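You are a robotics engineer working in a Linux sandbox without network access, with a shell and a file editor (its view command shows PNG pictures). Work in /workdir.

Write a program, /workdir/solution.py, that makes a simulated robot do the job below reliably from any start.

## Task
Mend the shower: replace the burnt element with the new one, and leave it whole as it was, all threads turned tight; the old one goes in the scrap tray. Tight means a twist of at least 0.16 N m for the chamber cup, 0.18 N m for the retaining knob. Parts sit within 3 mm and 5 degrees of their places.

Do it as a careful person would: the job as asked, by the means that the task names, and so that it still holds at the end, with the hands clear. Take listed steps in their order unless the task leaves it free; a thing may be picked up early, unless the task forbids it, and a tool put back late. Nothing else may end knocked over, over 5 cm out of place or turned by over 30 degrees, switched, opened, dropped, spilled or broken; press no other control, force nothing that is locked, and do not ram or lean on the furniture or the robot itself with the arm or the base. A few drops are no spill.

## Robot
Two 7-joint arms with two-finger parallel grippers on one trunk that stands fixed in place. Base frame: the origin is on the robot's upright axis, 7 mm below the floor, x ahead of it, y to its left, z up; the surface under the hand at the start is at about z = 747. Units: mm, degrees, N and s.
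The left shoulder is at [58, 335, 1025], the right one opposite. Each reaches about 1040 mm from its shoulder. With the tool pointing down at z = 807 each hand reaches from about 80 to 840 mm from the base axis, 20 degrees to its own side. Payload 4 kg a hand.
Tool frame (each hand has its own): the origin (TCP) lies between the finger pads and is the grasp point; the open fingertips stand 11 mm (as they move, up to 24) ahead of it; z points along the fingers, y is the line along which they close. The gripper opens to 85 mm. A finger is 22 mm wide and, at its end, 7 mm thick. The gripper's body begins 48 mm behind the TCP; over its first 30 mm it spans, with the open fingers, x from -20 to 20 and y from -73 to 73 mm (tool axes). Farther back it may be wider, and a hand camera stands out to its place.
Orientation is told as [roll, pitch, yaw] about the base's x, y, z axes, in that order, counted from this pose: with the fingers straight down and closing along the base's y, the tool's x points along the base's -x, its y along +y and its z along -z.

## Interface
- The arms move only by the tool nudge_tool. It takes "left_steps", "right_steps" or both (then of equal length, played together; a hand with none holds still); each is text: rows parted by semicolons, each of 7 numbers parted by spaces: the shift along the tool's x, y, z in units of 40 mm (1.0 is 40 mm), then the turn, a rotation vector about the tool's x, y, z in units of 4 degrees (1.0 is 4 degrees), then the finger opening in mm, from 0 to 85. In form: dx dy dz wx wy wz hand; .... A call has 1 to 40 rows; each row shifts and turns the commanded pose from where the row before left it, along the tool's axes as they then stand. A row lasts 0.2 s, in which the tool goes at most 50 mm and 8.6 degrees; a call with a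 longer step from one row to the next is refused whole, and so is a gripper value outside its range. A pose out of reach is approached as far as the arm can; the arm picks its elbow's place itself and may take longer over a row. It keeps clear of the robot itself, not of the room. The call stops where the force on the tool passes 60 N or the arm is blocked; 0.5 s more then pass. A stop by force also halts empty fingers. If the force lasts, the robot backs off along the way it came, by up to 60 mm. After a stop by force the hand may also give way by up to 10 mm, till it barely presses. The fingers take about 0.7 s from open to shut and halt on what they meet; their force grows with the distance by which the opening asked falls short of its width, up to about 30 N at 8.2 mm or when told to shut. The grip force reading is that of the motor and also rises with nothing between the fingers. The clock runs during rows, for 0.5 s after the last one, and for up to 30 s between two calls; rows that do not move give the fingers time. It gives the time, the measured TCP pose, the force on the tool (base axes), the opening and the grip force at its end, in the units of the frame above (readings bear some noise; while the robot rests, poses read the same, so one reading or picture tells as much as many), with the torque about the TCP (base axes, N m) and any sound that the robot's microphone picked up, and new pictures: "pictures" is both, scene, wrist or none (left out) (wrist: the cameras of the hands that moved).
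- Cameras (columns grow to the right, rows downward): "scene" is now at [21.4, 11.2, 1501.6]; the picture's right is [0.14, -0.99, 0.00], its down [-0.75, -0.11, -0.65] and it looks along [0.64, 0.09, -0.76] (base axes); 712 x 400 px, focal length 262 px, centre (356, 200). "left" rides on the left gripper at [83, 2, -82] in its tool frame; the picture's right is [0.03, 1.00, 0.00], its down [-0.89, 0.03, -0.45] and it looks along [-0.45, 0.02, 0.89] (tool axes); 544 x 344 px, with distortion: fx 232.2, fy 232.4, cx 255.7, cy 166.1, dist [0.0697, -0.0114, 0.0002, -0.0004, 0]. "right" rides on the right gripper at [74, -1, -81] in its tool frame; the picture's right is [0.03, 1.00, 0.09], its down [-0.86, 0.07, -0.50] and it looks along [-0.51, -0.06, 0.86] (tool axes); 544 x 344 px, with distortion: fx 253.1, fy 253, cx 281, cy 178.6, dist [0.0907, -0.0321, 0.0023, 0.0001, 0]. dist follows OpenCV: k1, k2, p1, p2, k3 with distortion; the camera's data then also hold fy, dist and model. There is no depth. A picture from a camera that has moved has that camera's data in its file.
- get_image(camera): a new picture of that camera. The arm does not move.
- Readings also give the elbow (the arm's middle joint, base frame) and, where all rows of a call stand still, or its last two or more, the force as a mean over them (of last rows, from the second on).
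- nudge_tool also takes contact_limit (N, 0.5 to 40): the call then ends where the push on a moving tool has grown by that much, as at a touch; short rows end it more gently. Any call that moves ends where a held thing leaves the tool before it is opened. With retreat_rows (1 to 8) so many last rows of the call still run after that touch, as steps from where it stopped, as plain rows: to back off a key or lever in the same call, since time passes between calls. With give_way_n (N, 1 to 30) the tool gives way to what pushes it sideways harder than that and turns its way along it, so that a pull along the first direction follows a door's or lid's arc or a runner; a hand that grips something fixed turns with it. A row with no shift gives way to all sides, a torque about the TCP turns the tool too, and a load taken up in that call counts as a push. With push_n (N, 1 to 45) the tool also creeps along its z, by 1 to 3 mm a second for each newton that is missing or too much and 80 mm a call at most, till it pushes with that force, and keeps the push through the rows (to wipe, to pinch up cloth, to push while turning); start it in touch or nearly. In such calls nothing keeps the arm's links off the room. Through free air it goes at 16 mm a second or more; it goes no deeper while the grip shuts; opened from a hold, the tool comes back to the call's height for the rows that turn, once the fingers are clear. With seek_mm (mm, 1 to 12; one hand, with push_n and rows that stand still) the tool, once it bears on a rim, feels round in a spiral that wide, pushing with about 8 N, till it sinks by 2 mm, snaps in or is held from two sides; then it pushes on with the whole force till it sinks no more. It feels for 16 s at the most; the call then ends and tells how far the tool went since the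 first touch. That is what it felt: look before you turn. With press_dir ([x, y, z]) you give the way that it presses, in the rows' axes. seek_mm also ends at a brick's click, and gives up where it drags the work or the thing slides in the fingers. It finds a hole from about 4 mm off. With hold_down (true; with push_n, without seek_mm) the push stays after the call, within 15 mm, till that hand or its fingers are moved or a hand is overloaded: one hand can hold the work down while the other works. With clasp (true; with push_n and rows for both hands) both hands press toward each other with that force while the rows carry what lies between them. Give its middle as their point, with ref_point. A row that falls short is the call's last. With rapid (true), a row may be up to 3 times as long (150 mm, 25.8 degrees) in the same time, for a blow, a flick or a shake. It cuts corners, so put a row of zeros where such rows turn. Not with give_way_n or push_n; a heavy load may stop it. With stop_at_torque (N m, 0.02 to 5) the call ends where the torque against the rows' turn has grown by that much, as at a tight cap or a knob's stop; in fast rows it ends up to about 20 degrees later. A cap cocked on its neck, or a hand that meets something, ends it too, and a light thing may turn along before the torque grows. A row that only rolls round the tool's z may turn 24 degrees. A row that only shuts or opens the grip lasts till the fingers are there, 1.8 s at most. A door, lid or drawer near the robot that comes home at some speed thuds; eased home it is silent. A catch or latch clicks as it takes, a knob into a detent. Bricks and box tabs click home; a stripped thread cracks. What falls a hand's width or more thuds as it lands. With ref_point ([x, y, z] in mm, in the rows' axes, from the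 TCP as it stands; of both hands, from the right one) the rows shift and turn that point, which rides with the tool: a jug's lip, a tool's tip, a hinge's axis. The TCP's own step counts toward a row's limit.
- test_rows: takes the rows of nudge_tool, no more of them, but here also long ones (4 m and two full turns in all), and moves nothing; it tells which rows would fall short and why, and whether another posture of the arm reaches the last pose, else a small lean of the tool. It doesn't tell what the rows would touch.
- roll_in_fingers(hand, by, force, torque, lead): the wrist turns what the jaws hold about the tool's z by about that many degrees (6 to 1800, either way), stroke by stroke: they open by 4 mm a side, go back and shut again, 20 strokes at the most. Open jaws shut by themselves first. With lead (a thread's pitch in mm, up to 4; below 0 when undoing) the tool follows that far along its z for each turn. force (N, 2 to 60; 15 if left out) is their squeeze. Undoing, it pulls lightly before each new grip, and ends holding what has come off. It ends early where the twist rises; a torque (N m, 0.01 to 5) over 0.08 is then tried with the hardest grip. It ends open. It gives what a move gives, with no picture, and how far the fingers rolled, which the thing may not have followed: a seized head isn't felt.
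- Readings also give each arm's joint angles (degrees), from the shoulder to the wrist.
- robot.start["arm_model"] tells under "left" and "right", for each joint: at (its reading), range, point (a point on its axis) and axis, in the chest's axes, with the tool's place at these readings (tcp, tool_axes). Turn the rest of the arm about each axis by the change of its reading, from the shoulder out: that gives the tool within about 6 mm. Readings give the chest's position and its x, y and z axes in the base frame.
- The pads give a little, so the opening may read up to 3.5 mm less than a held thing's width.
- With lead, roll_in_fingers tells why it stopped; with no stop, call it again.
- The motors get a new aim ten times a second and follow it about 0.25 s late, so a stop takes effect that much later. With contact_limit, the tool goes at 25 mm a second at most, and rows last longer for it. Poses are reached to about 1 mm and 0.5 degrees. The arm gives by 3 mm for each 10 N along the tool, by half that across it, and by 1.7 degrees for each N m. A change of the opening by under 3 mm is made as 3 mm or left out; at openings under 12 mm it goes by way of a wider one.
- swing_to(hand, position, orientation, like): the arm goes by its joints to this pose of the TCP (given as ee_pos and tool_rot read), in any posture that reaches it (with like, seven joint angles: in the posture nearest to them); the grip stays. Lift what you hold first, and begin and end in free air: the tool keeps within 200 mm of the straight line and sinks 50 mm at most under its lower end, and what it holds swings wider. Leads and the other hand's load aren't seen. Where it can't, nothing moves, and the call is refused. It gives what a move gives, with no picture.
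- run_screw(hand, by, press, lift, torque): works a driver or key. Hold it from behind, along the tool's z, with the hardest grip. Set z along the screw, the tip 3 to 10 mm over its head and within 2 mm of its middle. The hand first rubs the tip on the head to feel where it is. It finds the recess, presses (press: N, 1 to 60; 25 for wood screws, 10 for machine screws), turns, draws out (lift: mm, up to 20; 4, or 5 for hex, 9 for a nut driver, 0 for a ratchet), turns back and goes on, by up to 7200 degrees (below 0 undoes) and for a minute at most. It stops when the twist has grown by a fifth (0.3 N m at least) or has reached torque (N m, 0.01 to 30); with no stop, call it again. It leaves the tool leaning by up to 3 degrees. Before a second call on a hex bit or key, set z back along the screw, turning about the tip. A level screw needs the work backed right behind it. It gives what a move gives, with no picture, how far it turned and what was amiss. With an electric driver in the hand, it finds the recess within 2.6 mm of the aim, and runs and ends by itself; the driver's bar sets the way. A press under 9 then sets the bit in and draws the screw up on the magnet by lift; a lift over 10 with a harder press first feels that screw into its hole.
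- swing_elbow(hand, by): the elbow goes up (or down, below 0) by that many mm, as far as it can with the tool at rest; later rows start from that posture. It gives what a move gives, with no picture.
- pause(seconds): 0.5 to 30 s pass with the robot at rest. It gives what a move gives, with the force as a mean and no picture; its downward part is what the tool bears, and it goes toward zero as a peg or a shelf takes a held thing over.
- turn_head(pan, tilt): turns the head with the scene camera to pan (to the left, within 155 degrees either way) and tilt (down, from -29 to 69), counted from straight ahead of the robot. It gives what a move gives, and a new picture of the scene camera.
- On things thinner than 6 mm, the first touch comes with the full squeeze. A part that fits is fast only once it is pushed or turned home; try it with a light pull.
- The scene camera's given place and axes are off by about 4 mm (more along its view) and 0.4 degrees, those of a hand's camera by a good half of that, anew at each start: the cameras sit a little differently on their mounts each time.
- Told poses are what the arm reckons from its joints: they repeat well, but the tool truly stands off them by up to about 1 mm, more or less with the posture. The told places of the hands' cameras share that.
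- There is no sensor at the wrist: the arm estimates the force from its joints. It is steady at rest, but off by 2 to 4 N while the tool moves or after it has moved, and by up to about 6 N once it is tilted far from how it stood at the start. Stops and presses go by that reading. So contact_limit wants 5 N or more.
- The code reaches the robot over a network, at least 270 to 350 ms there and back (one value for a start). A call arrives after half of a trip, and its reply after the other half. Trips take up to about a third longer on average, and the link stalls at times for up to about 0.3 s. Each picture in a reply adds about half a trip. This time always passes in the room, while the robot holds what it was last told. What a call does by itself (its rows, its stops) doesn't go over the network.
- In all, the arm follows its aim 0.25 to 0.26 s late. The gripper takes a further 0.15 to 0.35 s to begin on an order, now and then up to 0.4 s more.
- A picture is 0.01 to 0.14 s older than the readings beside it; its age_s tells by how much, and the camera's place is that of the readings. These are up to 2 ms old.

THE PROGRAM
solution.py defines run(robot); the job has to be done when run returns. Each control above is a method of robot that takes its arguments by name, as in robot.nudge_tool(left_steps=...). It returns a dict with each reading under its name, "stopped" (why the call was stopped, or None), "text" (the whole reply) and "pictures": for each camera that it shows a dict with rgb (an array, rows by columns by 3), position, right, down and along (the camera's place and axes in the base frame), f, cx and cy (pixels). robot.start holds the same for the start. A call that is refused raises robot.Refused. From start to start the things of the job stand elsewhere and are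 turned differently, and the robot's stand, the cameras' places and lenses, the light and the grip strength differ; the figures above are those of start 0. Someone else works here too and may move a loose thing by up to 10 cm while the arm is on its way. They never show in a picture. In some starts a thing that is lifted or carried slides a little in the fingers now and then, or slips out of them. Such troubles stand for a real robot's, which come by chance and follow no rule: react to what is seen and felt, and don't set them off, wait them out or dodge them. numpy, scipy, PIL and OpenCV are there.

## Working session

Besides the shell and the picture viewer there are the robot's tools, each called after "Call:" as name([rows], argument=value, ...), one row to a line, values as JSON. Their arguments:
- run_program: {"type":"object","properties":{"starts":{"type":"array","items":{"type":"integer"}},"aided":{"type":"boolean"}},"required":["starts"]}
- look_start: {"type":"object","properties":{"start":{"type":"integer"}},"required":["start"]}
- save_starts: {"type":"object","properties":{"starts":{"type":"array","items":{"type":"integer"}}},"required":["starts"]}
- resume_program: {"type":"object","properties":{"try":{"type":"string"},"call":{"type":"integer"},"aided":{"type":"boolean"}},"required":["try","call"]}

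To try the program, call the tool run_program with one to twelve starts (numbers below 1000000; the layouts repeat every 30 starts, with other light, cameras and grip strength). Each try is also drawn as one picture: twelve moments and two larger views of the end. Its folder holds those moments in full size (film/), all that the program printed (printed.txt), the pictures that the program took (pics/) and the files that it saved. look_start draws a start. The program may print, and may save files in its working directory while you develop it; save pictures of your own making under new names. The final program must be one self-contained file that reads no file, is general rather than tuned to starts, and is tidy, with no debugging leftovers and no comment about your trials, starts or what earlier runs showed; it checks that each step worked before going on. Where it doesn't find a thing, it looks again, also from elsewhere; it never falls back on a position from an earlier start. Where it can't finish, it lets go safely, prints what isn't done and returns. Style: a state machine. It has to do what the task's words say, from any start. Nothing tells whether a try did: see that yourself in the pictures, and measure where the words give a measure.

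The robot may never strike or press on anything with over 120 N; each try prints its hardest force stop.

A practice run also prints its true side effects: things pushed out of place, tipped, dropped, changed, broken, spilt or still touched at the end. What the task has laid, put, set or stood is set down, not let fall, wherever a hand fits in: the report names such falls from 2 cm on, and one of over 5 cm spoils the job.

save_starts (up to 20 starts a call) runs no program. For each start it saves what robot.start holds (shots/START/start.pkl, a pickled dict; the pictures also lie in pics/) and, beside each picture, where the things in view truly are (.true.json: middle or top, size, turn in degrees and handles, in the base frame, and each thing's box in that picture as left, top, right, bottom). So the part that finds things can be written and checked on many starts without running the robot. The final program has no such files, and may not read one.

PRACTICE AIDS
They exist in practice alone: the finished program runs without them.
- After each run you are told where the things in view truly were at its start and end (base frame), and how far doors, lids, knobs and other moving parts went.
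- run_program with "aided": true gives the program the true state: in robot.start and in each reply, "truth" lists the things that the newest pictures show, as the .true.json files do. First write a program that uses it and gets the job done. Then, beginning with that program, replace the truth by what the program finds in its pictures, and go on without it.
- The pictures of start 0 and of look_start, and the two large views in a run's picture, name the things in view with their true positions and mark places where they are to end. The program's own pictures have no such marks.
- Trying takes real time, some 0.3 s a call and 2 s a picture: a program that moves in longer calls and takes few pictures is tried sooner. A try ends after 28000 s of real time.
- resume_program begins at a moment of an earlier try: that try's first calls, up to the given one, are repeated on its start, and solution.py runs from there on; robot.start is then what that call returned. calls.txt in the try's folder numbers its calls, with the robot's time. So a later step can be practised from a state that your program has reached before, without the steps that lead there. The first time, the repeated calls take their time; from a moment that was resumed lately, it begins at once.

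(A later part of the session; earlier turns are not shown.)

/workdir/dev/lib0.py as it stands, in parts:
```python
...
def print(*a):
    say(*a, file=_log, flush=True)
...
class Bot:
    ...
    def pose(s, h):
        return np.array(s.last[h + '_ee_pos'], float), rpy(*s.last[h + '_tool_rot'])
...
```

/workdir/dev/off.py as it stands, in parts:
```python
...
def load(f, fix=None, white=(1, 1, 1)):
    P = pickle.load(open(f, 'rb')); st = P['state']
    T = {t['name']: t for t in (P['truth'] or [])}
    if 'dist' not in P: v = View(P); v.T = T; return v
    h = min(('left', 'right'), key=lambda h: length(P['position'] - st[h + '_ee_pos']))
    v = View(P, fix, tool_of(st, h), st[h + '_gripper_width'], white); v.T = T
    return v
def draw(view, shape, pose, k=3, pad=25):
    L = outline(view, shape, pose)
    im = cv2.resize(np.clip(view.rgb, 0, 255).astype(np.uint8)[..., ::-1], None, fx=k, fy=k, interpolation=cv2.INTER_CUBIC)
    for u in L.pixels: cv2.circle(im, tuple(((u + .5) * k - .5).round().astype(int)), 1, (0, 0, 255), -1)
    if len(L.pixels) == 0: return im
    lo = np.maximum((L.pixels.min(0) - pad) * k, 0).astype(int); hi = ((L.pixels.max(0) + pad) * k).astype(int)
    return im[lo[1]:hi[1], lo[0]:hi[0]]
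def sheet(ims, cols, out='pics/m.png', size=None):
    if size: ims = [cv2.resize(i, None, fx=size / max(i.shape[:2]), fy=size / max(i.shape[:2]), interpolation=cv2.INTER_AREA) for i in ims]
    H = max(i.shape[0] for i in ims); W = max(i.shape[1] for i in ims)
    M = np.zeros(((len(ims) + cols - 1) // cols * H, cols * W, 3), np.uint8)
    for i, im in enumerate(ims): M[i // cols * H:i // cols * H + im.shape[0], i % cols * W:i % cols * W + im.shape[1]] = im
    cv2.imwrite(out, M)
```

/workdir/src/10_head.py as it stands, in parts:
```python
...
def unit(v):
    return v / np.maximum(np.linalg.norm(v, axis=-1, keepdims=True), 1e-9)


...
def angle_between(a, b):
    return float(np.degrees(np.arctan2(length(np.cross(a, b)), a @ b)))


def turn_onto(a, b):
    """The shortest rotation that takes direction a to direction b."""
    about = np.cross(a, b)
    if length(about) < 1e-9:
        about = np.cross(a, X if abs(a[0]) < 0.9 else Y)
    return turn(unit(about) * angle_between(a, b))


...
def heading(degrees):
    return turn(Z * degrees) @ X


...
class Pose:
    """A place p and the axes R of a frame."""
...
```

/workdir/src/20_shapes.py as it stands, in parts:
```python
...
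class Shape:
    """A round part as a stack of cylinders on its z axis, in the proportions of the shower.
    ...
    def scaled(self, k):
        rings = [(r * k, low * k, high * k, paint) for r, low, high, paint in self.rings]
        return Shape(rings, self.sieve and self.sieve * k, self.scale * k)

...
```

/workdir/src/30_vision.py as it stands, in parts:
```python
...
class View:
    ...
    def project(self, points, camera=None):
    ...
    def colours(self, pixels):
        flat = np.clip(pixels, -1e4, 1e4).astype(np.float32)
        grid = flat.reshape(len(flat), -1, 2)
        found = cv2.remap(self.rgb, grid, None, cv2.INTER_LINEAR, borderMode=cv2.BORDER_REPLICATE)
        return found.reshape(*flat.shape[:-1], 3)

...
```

View /workdir/pics/m.png

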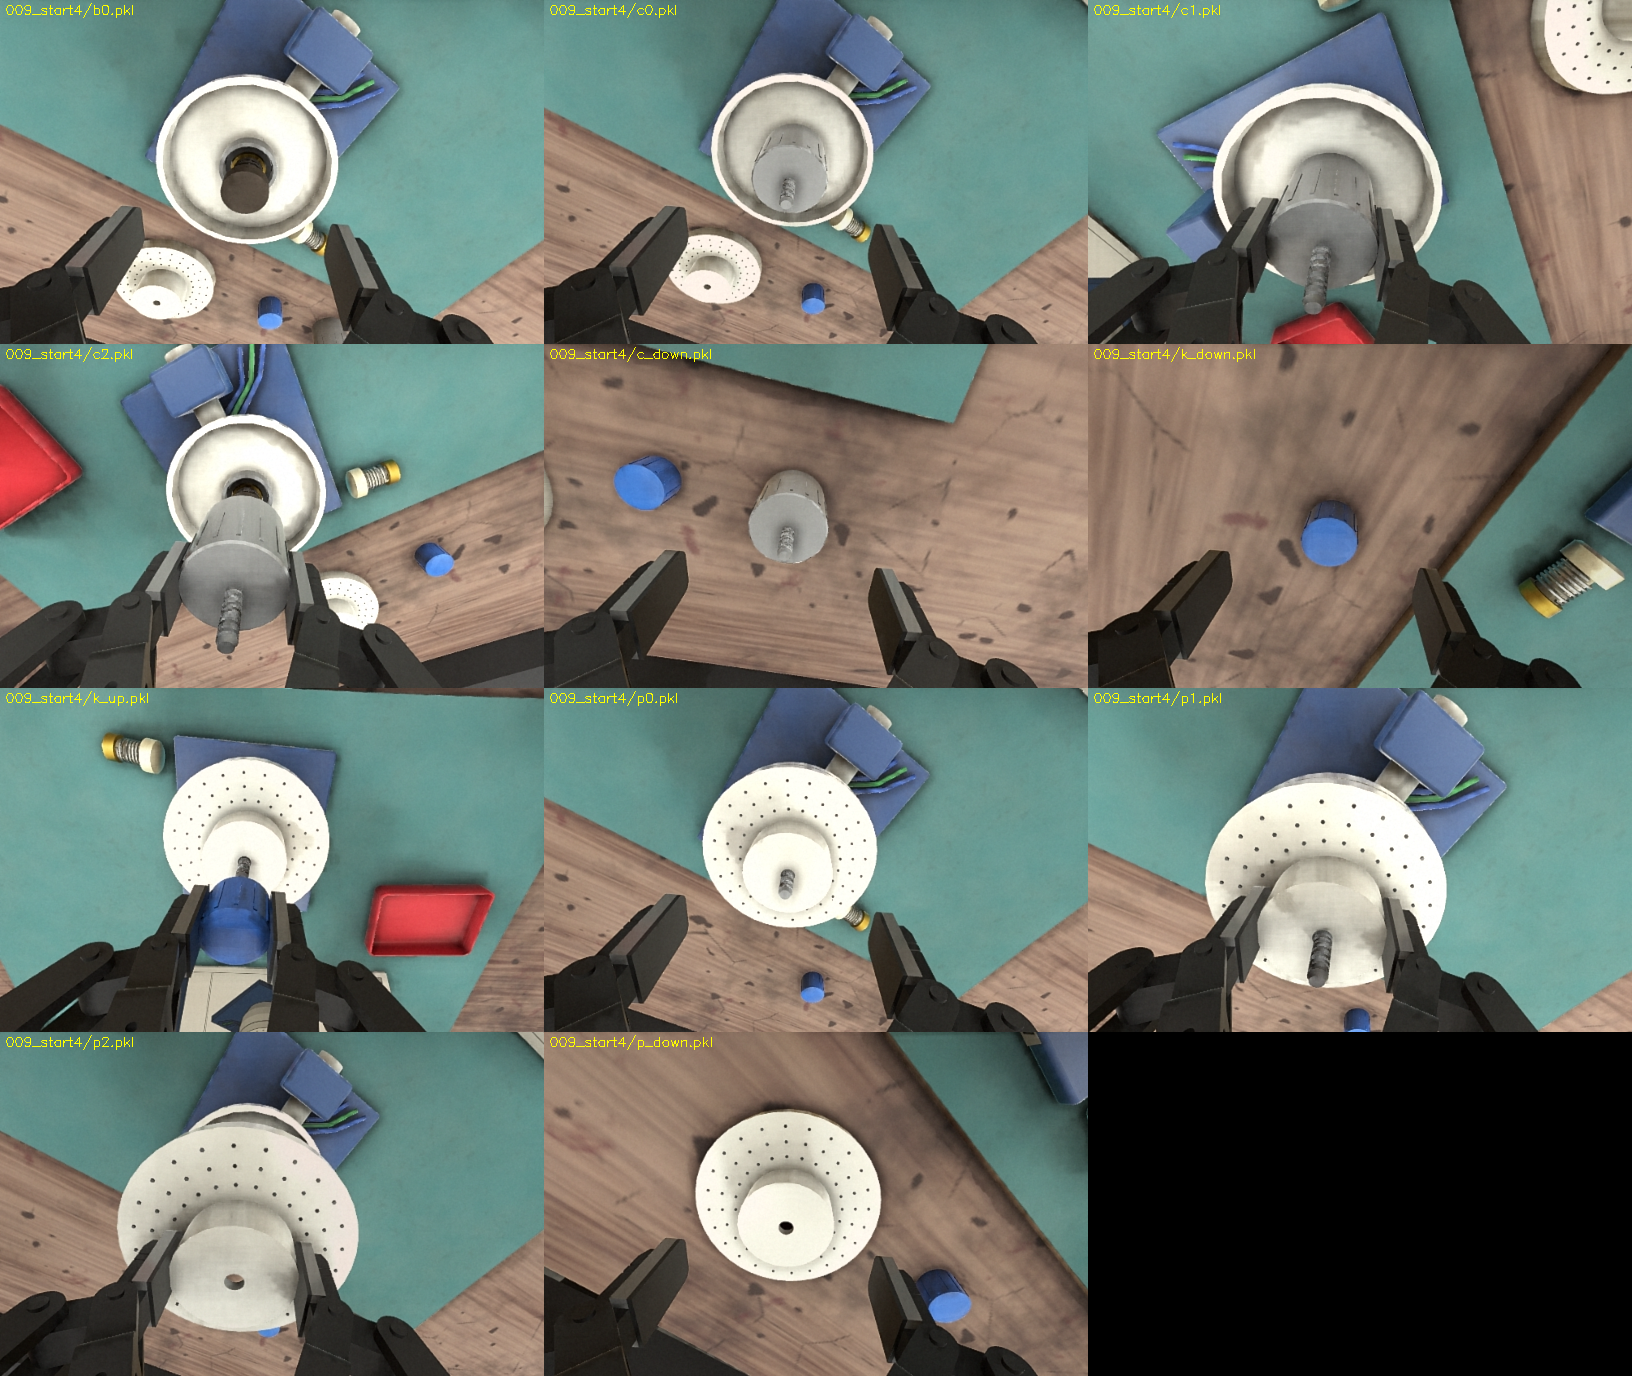

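View /workdir/pics/m2.png

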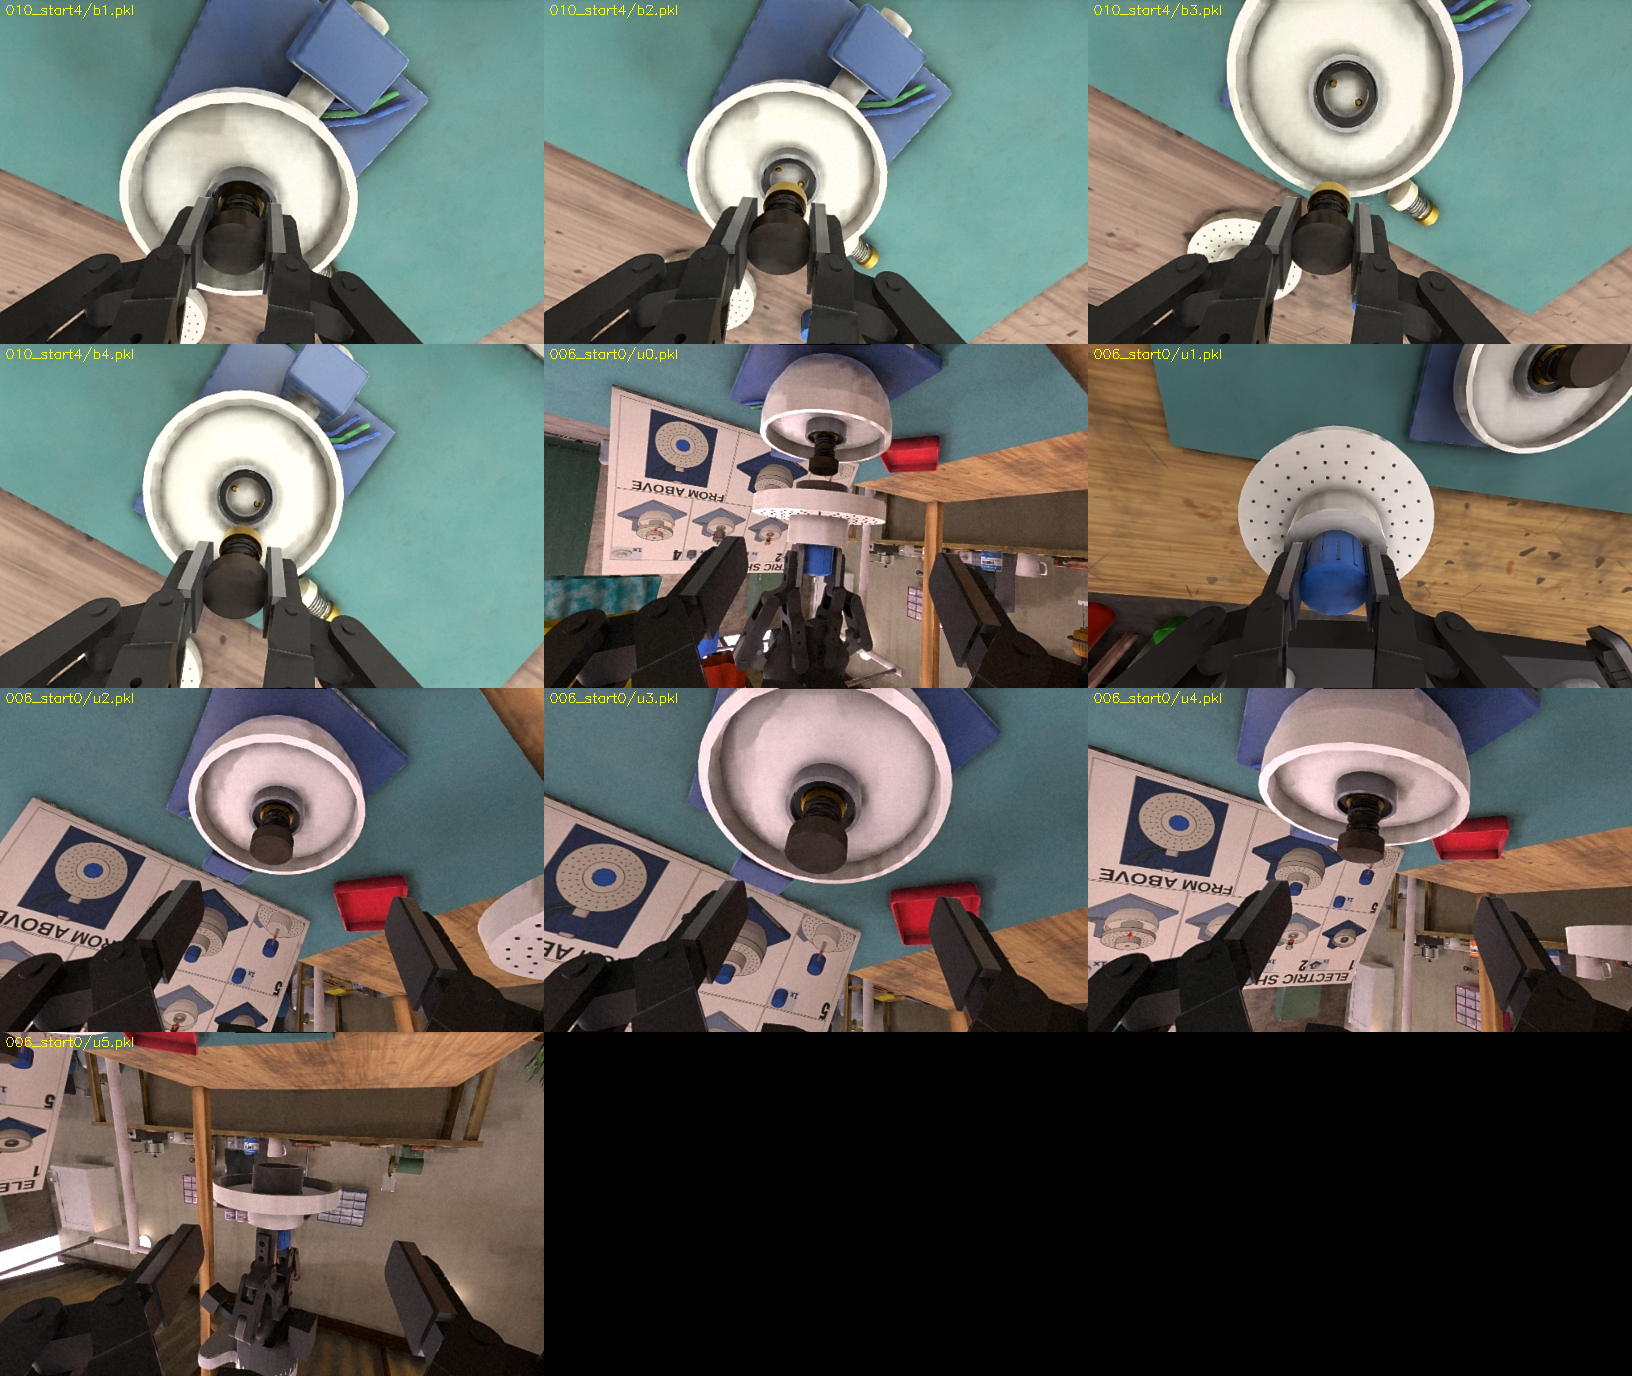

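```bash
cd /workdir && cat dev/e6.py dev/e9.py dev/e10.py dev/e11.py; for r in 013_start4 014_start4; do echo == $r; cat runs/$r/printed.txt | cut -c1-400 | head -30; done; cat dev/lg.sh
```

```text
def run(robot):
    b = Bot(robot)
    h = 'right'; x, y = 649, -61; p = np.array([x, y, 900.]); z = 897.3; mat = 749; table = 738
    def tr(*n): return b.truth('scene', n)
    for i in range(12):
        b.hand(h, 50)
        b.spin(h, 180)
        b.hand(h, 0)
        b.spin(h, -180, -0.6, per=15)
        z0 = b.pose(h)[0][2]
        res = b.play(h, [[0, 0, -1 / 40, 0, 0, 0, 0]] * 9, 'pull', contact_limit=6)
        tr('knob')
        if not res['stopped']: break
        b.move(h, [x, y, z0])
    b.move(h, [x, y, 930], step=10)
    b.pic(h, 'k_up')
    q = np.array([450, -200, 930.]); b.move(h, q, b.nat(h, q, 90))
    b.move(h, [450, -200, table + 35]); b.move(h, [450, -200, table + 15], step=2, contact_limit=5)
    b.hand(h, 85); b.move(h, [450, -200, 800]);b.pic(h, 'k_down'); b.move(h, q)
    b.move(h, [x, y, 920], b.nat(h, p)); b.pic(h, 'p0')
    tr('knob', 'plate', 'cup')
    b.move(h, [x, y, 864], step=10); b.hand(h, 0); b.pic(h, 'p1')
    b.move(h, [x, y, 935], step=10); b.pic(h, 'p2')
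    q = np.array([430, -60, 935.]); b.move(h, q, b.nat(h, q))
    b.move(h, [430, -60, table + 50]); b.move(h, [430, -60, table + 25], step=2, contact_limit=5)
    b.hand(h, 85); b.move(h, [430, -60, 820]); b.pic(h, 'p_down'); b.move(h, q)
    b.move(h, [x, y, 920], b.nat(h, p)); b.pic(h, 'c0')
    tr('knob', 'plate', 'cup')
    b.spin(h, 150)
    z = 858
    b.move(h, [x, y, z], step=10)
    for i in range(10):
        b.hand(h, 0)
        if i == 0: b.pic(h, 'c1')
        a = 280 if i == 0 else 90
        b.spin(h, -a, -3 * a / 360, per=10)
        z0 = b.pose(h)[0][2]
        tr('cup')
        res = b.play(h, [[0, 0, -1 / 40, 0, 0, 0, 0]] * 9, 'pull', contact_limit=6)
        if not res['stopped']: break
        b.move(h, [x, y, z0])
        b.hand(h, 65); b.spin(h, a)
    b.move(h, [x, y, 925], step=10); b.pic(h, 'c2')
    q = np.array([450, -300, 925.]); b.move(h, q, b.nat(h, q))
    b.move(h, [450, -300, table + 60]); b.move(h, [450, -300, table + 25], step=2, contact_limit=5)
    b.hand(h, 85); b.move(h, [450, -300, 840]); b.pic(h, 'c_down'); b.move(h, q)
    b.move(h, [x, y, 900], b.nat(h, p)); b.pic(h, 'b0')
    tr('knob', 'plate', 'cup', 'burnt', 'body')

def run(robot):
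    b = Bot(robot)
    h = 'right'; x, y = 649.6, -61.0; p = np.array([x, y, 900.]); mat = 749; table = 738
    def tr(*n): return b.truth('scene', n)
    def fetch(q, z, roll=0):
        q = np.array([*q, 925.]); b.move(h, q, b.nat(h, q), grip=75)
        b.move(h, [q[0], q[1], z+15]); b.move(h, [q[0], q[1], z]); b.hand(h, 0); b.move(h, q)
        b.move(h, [x, y, 930], b.nat(h, p)); b.spin(h, -150)
    def probe(name, n, d):
        out = []
        for i in range(n):
            r = b.play(h, [[0, 0, 0, 0, 0, d / 4, 0]] + [[0]*7]*3, 'tw')
            out.append(f"{r[h+'_tool_rot'][2]:.0f}:{r[h+'_ft_torque'][2]:.2f}" + (' ' + str(r['heard']) if 'heard' in r else ''))
        say(name, ' '.join(out))
    b.move(h, [x, y, 925])
    fetch([451, -300], 787)
    b.move(h, [x, y, 880], b.nat(h, p, 150), step=10)
    b.move(h, [x, y, 855], b.nat(h, p, 150), step=1, contact_limit=6); tr('cup')
    for i in range(4):
        r = b.spin(h, 300, 2.5, per=8, stop_at_torque=0.12); tr('cup')
        if r['stopped']: break
        b.hand(h, 65); b.spin(h, -300); b.move(h, [x, y, 860]); b.hand(h, 0)
    b.hand(h, 65); b.move(h, [x, y, 860], b.nat(h, p, 0));  b.spin(h, -100); b.move(h, [x, y, 860]); b.spin(h, 10); b.hand(h, 0)
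    for i in range(3):
        probe('cup', 10, 3); tr('cup', 'body')

def run(robot):
    b = Bot(robot)
    h = 'right'; x, y = 649.6, -61.0; p = np.array([x, y, 900.]); mat = 749; table = 738
    def tr(*n): return b.truth('scene', n)
    b.hand(h, 65)
    b.probe(h, 'free', 20, 1, 65)
    b.spin(h, -25); b.spin(h, 5)
    b.probe(h, 'free', 20, 1, 65)
    b.take(robot.roll_in_fingers(hand=h, by=1200, force=15, torque=0.25, lead=3), 'roll', h); tr('cup', 'body')
    b.move(h, None, b.nat(h, p, 0));  b.spin(h, -100); b.move(h, [x, y, 858]); b.spin(h, 10); b.hand(h, 0)
    tr('cup', 'body')
    for i in range(6):
        b.probe(h, 'cup', 5, 4); tr('cup', 'body')

def run(robot):
    b = Bot(robot)
    h = 'right'; x, y = 649.3, -61.0; p = np.array([x, y, 900.]); mat = 749; table = 738
    def tr(*n): return b.truth('scene', n)
    def fetch(q, z, roll=0):
        b.move(h, [x, y, 930], b.nat(h, p), grip=80)
        q = np.array([*q, 935.]); b.move(h, q, b.nat(h, q, 90), grip=80)
        b.move(h, [q[0], q[1], z+15]); b.move(h, [q[0], q[1], z]); b.hand(h, 0); b.hand(h, 80); b.spin(h, 90); b.move(h, [q[0], q[1], z]); b.hand(h, 0); b.move(h, q)
        b.move(h, [x, y, 935], b.nat(h, p))
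    fetch([429, -60], 776)
    b.move(h, [x, y, 910], step=10)
    b.move(h, [x, y, 855], step=2, contact_limit=6); tr('plate')
    b.hand(h, 80)
    fetch([451, -199], 761)
    b.spin(h, -150)
    b.move(h, [x, y, 915], b.nat(h, p, 150), step=10)
    b.move(h, [x, y, 880], step=2, contact_limit=6); tr('knob')
    z = b.pose(h)[0][2]
    for i in range(9):
        r = b.spin(h, 300, 2.0, per=12, stop_at_torque=0.35); T = tr('knob', 'plate')
        if r['stopped']: break
        z = T['retaining knob']['foot_top_z'][1] - 3
        b.hand(h, 45); b.spin(h, -300); b.move(h, [x, y, z]); b.hand(h, 28)
    b.hand(h, 45); b.move(h, None, b.nat(h, p, 0));  b.spin(h, -100); b.move(h, [x, y, 889]); b.spin(h, 10); b.hand(h, 0)
    for i in range(5):
        b.probe(h, 'knob', 5, 4); tr('knob', 'plate')
== 013_start4
free -156.3:-0.06 -157.3:0.02 -158.3:-0.10 -159.3:0.00 -160.3:0.09 -161.3:0.14 -162.3:0.11 -163.3:0.09 -164.3:-0.06 -165.3:0.02 -166.3:-0.02 -167.3:-0.10 -168.3:-0.07 -169.3:-0.05 -170.3:0.09 -171.3:-0.06 -172.3:0.02 -173.3:0.03 -174.3:0.03 -175.3:-0.06
free -156.3:-0.07 -157.3:0.12 -158.6:0.03 -159.4:0.07 -160.5:0.03 -161.4:0.08 -162.5:0.01 -163.4:-0.02 -164.5:0.02 -165.4:0.05 -166.3:0.15 -167.3:0.11 -168.3:0.11 -169.3:0.05 -170.3:0.03 -171.3:0.07 -172.3:-0.04 -173.3:0.01 -174.3:-0.03 -175.3:0.07
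cup -69.0:0.21 -72.7:0.28 -76.3:0.32 -79.7:0.99 -84.1:0.88
cup -88.2:0.91 -92.4:0.71 -96.7:0.53 -100.9:0.44 -105.1:0.14
cup -107.7:1.07 -111.9:0.88 -116.0:0.93 -120.1:0.65 -124.5:0.63
cup -128.8:0.44 -133.1:0.23 -136.3:0.63 -139.9:0.89 -143.9:0.81
cup -148.0:0.92 -152.3:0.73 -156.5:0.70 -160.7:0.47 -164.9:0.36
cup -167.7:0.98 -171.6:0.86 -176.0:0.76 179.7:0.68 175.5:0.66
== 014_start4
knob -68.7:0.47 -73.1:0.30 -77.2:0.26 -81.2:0.26 -85.0:0.25
knob -88.8:0.54 -92.8:0.54 -96.4:0.59 -100.2:0.78 -104.8:0.40
knob -108.9:0.68 -112.8:0.56 -116.6:0.49 -120.9:0.41 -125.2:0.20
knob -129.0:0.34 -132.9:0.28 -137.1:0.20 -140.9:0.37 -145.0:0.38
knob -148.8:0.42 -152.4:0.62 -156.3:0.77 -160.3:0.75 -164.7:0.51
sed "s/ j=\[[^]]*\]//; s/'size.*'yaw'/yaw/; s/ stop=None//; s/ \(left\|right\) p=/ p=/; s/{'name': //; s/'centre': //; s/'foot_top_z': //; s/, /,/g" "$@"
```

```bash
cd /workdir && cat dev/e4.py dev/e5.py; cat runs/007_start1/printed.txt | cut -c1-300 | head -40; cat runs/008_start3/printed.txt | cut -c1-300 | head; python3 - <<'E'
import pickle
d=pickle.load(open('shots/0/start.pkl','rb'))
print([k for k in d]); print(d['arm_model']['left']); print({k:(v if k!='rgb' else v.shape) for k,v in d['pictures']['left'].items()})
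E
```

```text
def run(robot):
    b = Bot(robot)
    T = {t['name']: t for t in robot.start['truth']}
    k = T['retaining knob']; x, y, _ = k['centre']; top = k['foot_top_z'][1]
    h = 'left' if y > 0 else 'right'
    o = 'left' if h == 'right' else 'right'
    rl = b.rows('left', [([330, 400, 1000], rpy(0, 0, 0))], step=12); rr = b.rows('right', [([330, -400, 1000], rpy(0, 0, 0))], step=12)
    b.move('left', [330, 400, 1000]); b.move('right', [330, -400, 1000])
    b.take(robot.turn_head(pan=0, tilt=50))
    b.pic('scene', 's0')
    for i, yaw in enumerate([-270, -180, -90, 0]):
        if i == 0:
            b.move(h, [x-80, y, top+60], rpy(0, 0, -135))
        b.move(h, [x, y, top + 30], rpy(0, 0, yaw))
        b.pic(h, f'c{i}')
    b.move(h, [x, y, top - 4], rpy(0, 0, 0), step=15, grip=55)
    b.hand(h, 0)
    b.pic(h, 'g0')
    for i in range(6):
        b.play(h, [[0, 0, 0, 0, 0, 0.5, 0]] * 1 + [[0] * 7] * 3, 'tight') if False else None
    b.hand(h, 50)
    b.move(h, [x, y, top - 4], rpy(0, 0, -120))
    b.hand(h, 0)
    for i in range(4):
        b.play(h, [[0, 0, 0, 0, 0, -1, 0]] * 2 + [[0] * 7] * 3, 'undo')
    b.play(h, [[0, 0, -0.002, 0, 0, -2, 0]] * 10 + [[0] * 7] * 3, 'undo')
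    T2 = b.truth('scene', ['xx'])
    say('RESULT', h, {n: (T2[n]['yaw'] - T[n]['yaw']) % 360 for n in ('retaining knob', 'spray plate') if n in T2})

def run(robot):
    b = Bot(robot)
    T = {t['name']: t for t in robot.start['truth']}
    k = T['retaining knob']; x, y, _ = k['centre']; top = k['foot_top_z'][1]
    h = 'left' if y > 0 else 'right'
    o = 'left' if h == 'right' else 'right'
    p = [430, 400 if o == 'left' else -400, 1020]
    b.swing(o, p, b.nat(o, p))
    p = [x - 80, y, 1000]
    b.swing(h, p, b.nat(h, p, 0, 10))
    b.take(robot.turn_head(pan=0, tilt=50))
    p = np.array([x, y, top + 30])
    b.move(h, p, b.nat(h, p))
    for i, roll in enumerate([0, 90, -90, -150]):
        b.spin(h, b.last[h + '_joint angles'][6] - roll)
        b.pic(h, f'c{i}')
    b.move(h, [x, y, top - 3], b.nat(h, p, -150), step=15, grip=55)
    z = top - 3
    for i in range(6):
        b.hand(h, 0)
        b.spin(h, -300, -1.5, per=8)
        b.truth('scene', ['knob', 'plate'])
        res = b.play(h, [[0, 0, -1 / 40, 0, 0, 0, 0]] * 5, 'pull', contact_limit=8)
        b.truth('scene', ['knob', 'plate'])
        if not res['stopped']: break
        b.play(h, [[0] * 7] * 3, 'still')
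        b.hand(h, 50)
        z += 1.5
        b.spin(h, 300)
        b.move(h, [x, y, z], b.nat(h, p, -150))
    b.move(h, b.pose(h)[0] + [0, 0, 25], step=10)
    b.pic(h, 'up')
    b.truth('scene', ['knob', 'plate', 'cup'])
RESULT right {'retaining knob': 0.0, 'spray plate': 0.0}
['stopped', 'text', 'time_s', 'left_ee_pos', 'left_tool_rot', 'left_ft_force', 'left_ft_torque', 'left_gripper_width', 'left_finger_force', 'left_joint angles', 'left_elbow', 'right_ee_pos', 'right_tool_rot', 'right_ft_force', 'right_ft_torque', 'right_gripper_width', 'right_finger_force', 'right_joint angles', 'right_elbow', 'chest position', 'chest axes', 'head pan, tilt', 'pictures', 'arm_model']
{'at': [-17.24, 16.52, -52.74, 82.69, 13.05, 87.13, 144.92], 'range': [[-175.0, 175.0], [-126.0, 126.0], [-175.0, 175.0], [2.0, 145.0], [-175.0, 175.0], [-117.0, 117.0], [-175.0, 175.0]], 'point': [[60.0, 330.0, -128.4], [58.4, 335.1, 0.0], [113.6, 359.0, 201.7], [167.3, 371.6, 404.8], [334.4, 247.1, 396.1], [420.9, 186.3, 391.0], [420.9, 185.9, 223.5]], 'axis': [[0.0, 0.0, -1.0], [-0.2964, 0.9551, 0.0], [0.2715, 0.0843, 0.9587], [0.5493, 0.8044, -0.2263], [0.8184, -0.5726, -0.0487], [0.5732, 0.8194, -0.0008], [0.0006, -0.0014, -1.0]], 'slides': [False, False, False, False, False, False, False], 'tcp': [421.0, 185.7, 81.5], 'tool_axes': [[-1.0, -0.0019, -0.0006], [-0.0019, 1.0, -0.0014], [0.0006, -0.0014, -1.0]]}
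{'position': array([ 337.3,  186.9, 1189.1]), 'right': array([-3.470e-02,  9.994e-01,  1.000e-04]), 'down': array([0.8942, 0.0311, 0.4466]), 'along': array([ 0.4464,  0.0155, -0.8948]), 'f': 232.2, 'cx': 255.7, 'cy': 166.1, 'fy': 232.4, 'dist': array([ 0.0697, -0.0114,  0.0002, -0.0004,  0.    ]), 'model': 'radial', 'age_s': 0.026, 'rgb': (344, 544, 3)}
```

```bash
cd /workdir && grep -n "roll" -B1 -A2 runs/013_start4/log.txt | cut -c1-420; cat runs/006_start0/calls.txt | cut -c1-160 | head -30; python3 - <<'E'
import pickle,json,glob,numpy as np
d=pickle.load(open('shots/0/start.pkl','rb'))
print(d['arm_model']['right'])
for n in range(30):
    T={t['name']:t for t in json.load(open(f'shots/{n}/pics/000_scene.true.json'))['things']}
    for c in ('left','right'):
        T.update({t['name']:t for t in json.load(open(f'shots/{n}/pics/000_{c}.true.json'))['things']})
    k=T['retaining knob']; x,y,_=k['centre']; top=k['foot_top_z'][1]
    r=np.hypot(x-60,abs(y)-330)
    e=T.get('new element'); t=T.get('scrap tray')
    print(n,x,y,top,'r %.0f d0 %.0f d65 %.0f'%(r,np.hypot(r,top-3+309.5-1025),np.hypot(r,top+62+309.5-1025)), e and (np.array(e['centre'][:2])-[x,y],e['yaw'],e['tilt']), t and '%.0f'%np.hypot(t['top'][0]-60,t['top'][1]-330))
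E
```

```text
43-[516.0] tw right p=[649.4, -60.4, 860.0] r=[-0.1, 0.0, -175.3] F=[0.4, 2.8, -1.3] T=[-0.55, 0.01, 0.07] w=65.5 g=0.0 j=[11.3, 60.7, -38.3, 50.4, 33.5, 77.5, -35.8] stop=None
44:[575.0] roll right p=[648.4, -60.6, 857.4] r=[-0.3, 0.8, 121.4] F=[1.7, 1.3, -1.6] T=[-0.2, 0.09, -0.15] w=72.9 g=0.0 j=[25.2, 55.3, 0.8, 52.7, 0.1, 71.6, -83.3] stop=the twist at the wrist rose to the torque asked for
45:       ['fingers rolled: 642.0', 'strokes: 6', 'stopped: the twist at the wrist rose to the torque asked for']
46-   TRUTH {'name': 'chamber cup', 'centre': [650.0, -61.0, 848.0], 'size': [49.0, 49.0, 77.0], 'yaw': -115.0, 'tilt': 0, 'foot_top_z': [810.0, 887.0]}
47-   TRUTH {'name': 'clamped shower body', 'centre': [670.0, -63.0, 787.0], 'size': [147.0, 178.0, 76.0], 'yaw': -94.0, 'tilt': 0, 'foot_top_z': [749.0, 825.0]}
1 2.5 s nudge_tool
2 5.1 s nudge_tool
3 5.5 s get_image
4 7.2 s nudge_tool
5 8.9 s nudge_tool
6 9.2 s get_image
7 9.7 s get_image
8 10.2 s get_image
9 22.4 s roll_in_fingers
10 22.7 s get_image
11 48.4 s roll_in_fingers
12 48.7 s get_image
13 75.0 s roll_in_fingers
14 75.4 s get_image
15 98.8 s roll_in_fingers
16 100.7 s pause
17 102.7 s nudge_tool
18 104.6 s pause
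19 105.0 s get_image
20 109.8 s nudge_tool
21 110.1 s get_image
22 110.7 s get_image
23 113.6 s nudge_tool
24 114.0 s get_image
25 116.9 s nudge_tool
26 117.2 s get_image
27 117.7 s get_image
28 119.9 s nudge_tool
29 120.2 s get_image
30 122.8 s nudge_tool
{'at': [7.01, 18.43, -30.21, 73.46, 9.14, 90.47, 144.2], 'range': [[-175.0, 175.0], [-126.0, 126.0], [-175.0, 175.0], [2.0, 145.0], [-175.0, 175.0], [-117.0, 117.0], [-175.0, 175.0]], 'point': [[60.0, -330.0, -128.4], [60.7, -335.3, 0.0], [127.4, -333.6, 199.6], [189.8, -320.3, 400.2], [355.0, -193.2, 402.9], [440.8, -131.0, 403.8], [440.6, -130.8, 236.3]], 'axis': [[0.0, 0.0, 1.0], [-0.122, 0.9925, 0.0], [-0.3137, -0.0386, -0.9487], [-0.5792, 0.7995, 0.1591], [-0.8106, -0.5856, -0.0082], [-0.5856, 0.8106, 0.0003], [0.0002, -0.0002, 1.0]], 'slides': [False, False, False, False, False, False, False], 'tcp': [440.6, -130.8, 94.3], 'tool_axes': [[-1.0, -0.0008, 0.0002], [-0.0008, 1.0, 0.0003], [-0.0002, 0.0002, -1.0]]}
0 660.0 42.0 909.0 r 666 d0 692 d65 713 (array([ -46., -266.]), -106.0, 86) 724
1 681.0 -55.0 904.0 r 679 d0 704 d65 724 (array([ -39., -103.]), -162.0, 86) 755
2 623.0 41.0 899.0 r 633 d0 658 d65 679 (array([ -28., -252.]), -62.0, 86) 683
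3 640.0 -8.0 908.0 r 663 d0 690 d65 711 (array([-103., -253.]), -122.0, 99) 707
4 649.0 -61.0 892.0 r 648 d0 670 d65 690 (array([ -56., -105.]), -102.0, 86) 738
5 665.0 -74.0 879.0 r 657 d0 676 d65 695 (array([ -36., -133.]), 154.0, 86) 722
6 694.0 -49.0 892.0 r 693 d0 715 d65 733 (array([-119., -165.]), -170.0, 86) 716
7 666.0 -18.0 901.0 r 682 d0 706 d65 725 (array([-141., -152.]), 162.0, 86) 684
8 674.0 50.0 897.0 r 675 d0 698 d65 717 (array([ -77., -175.]), -114.0, 86) 726Traceback (most recent call last):
  File "<stdin>", line 11, in <module>
KeyError: 'top'
```

```bash
cd /workdir && cat > /tmp/el.py <<'E'
exec(open('/workdir/dev/off.py').read())
FX=pickle.load(open('dev/fix.pkl','rb'))
ims=[]; out={}
for d in sorted(glob.glob('runs/015_*')):
    p,R,s=FX[d[-2:],'right']; fix=Pose(p,R)
    vs=[load(f'{d}/e{i}.pkl',fix) for i in (1,2)]
    s=load(f'{d}/right0.pkl').T['spray plate']['size'][0]/124
    e=vs[0].T['new element']; S=NEW.scaled(s)
    best=None
    for a in range(0,360,20):
        ax=unit(heading(a)+Z*np.cos(np.radians(e['tilt'])))
        P=Pose(np.array(e['centre'])-ax*S.height/2,turn_onto(Z,ax))
        f=fit(vs,S,P,4,10)
        c=vs[0].colours(vs[0].project(f.pose.out(np.array([Z*5,Z*41]))))
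        sc=f.support+(c[1,2]>c[0,2])
        if best is None or sc>best[0]: best=(sc,f)
    f=best[1]; out[d[-2:]]=(f.pose.p,f.pose.R,s)
    print(d[-2:],f.pose.out(Z*S.height/2)-e['centre'],'tilt %.1f'%angle_between(f.pose.axis,Z),e['tilt'],'sup %.2f'%f.support)
    ims+=[draw(v,S,f.pose,k=5,pad=8) for v in vs]
sheet(ims,5); pickle.dump(out,open('dev/el.pkl','wb'))
E
python3 /tmp/el.py
```

```text
31 [-1.03 -0.16  1.26] tilt 82.5 86 sup 0.63
33 [ 0.92 -0.29 -1.13] tilt 100.9 99 sup 0.77
34 [-0.71 -0.34 -1.29] tilt 83.4 86 sup 0.60
36 [ 1.64 -0.46  0.22] tilt 84.8 86 sup 0.68
37 [0.26 0.26 0.62] tilt 84.2 86 sup 0.77
39 [ 0.34 -0.08 -0.18] tilt 84.4 86 sup 0.66
48 [-0.52 -0.11 -0.93] tilt 85.5 86 sup 0.66
52 [-0.57  0.3   0.28] tilt 82.7 86 sup 0.71
56 [ 0.37 -0.17 -0.59] tilt 81.7 86 sup 0.64
58 [-0.28  0.12  0.33] tilt 85.7 86 sup 0.59
```

View /workdir/pics/m.png

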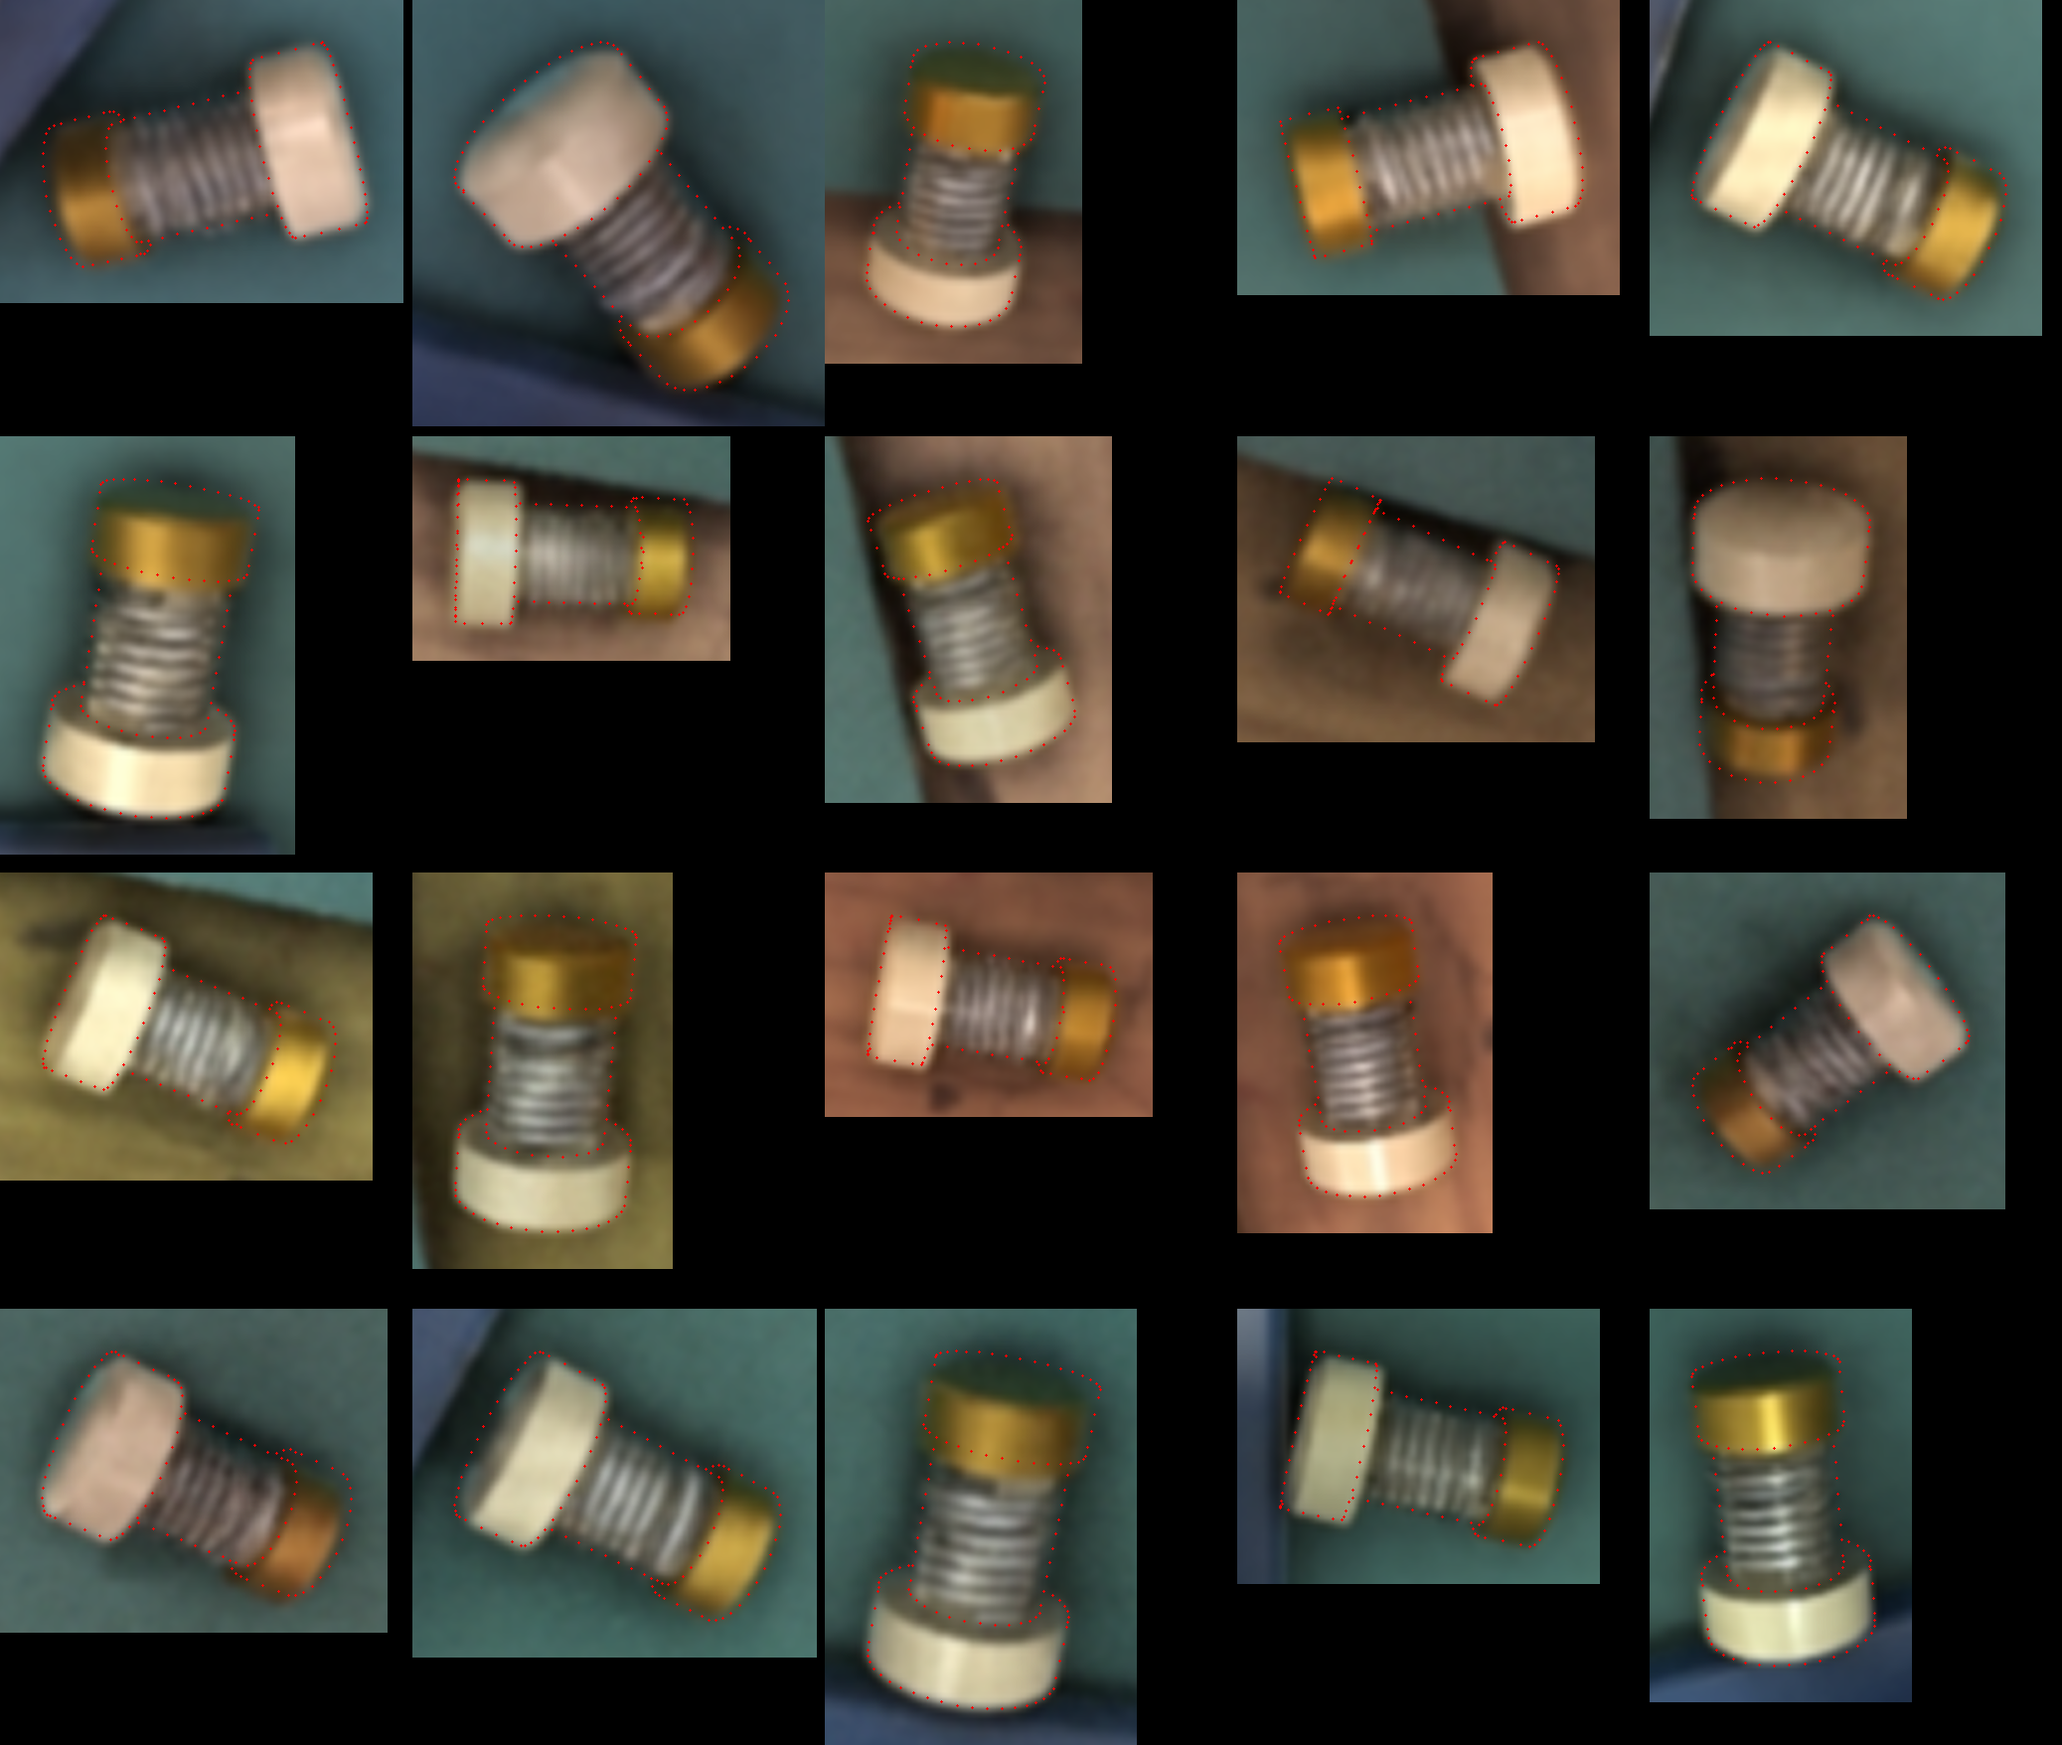

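```bash
cd /workdir && cat > /tmp/el2.py <<'E'
exec(open('/workdir/dev/off.py').read())
FX=pickle.load(open('dev/fix.pkl','rb')); EL=pickle.load(open('dev/el.pkl','rb'))
data=[]
for d in sorted(glob.glob('runs/015_*')):
    p,R,s=FX[d[-2:],'right']; fix=Pose(p,R)
    vs=[load(f'{d}/e{i}.pkl',fix) for i in (1,2)]
    p,R,s=EL[d[-2:]]; data.append((vs,Pose(p,R),s))
def sc(x):
    S=Shape([(x[0],0,x[1],'brass'),(x[2],x[1],x[3],'coil'),(x[4],x[3],x[5],'cream')])
    return np.mean([fit(vs,S.scaled(s),P,3,6,reaches=(3,2)).support for vs,P,s in data])
x=np.array([12,10,10,35,14.5,46.]); b=sc(x); print(b)
for it in range(2):
    for i in range(6):
        for d in (-.5,.5):
            while True:
                y=x.copy(); y[i]+=d; c=sc(y)
                if c>b+.002: x,b=y,c
                else: break
    print(x,b)
E
time python3 /tmp/el2.py
```

```text
0.6689430078817198
[11.  10.   9.  34.5 14.5 45. ] 0.8068176187735826
[11.5 10.5  9.  34.5 14.5 45. ] 0.8243918490625705
real	0m9.310s
user	0m9.289s
sys	0m0.120s
```

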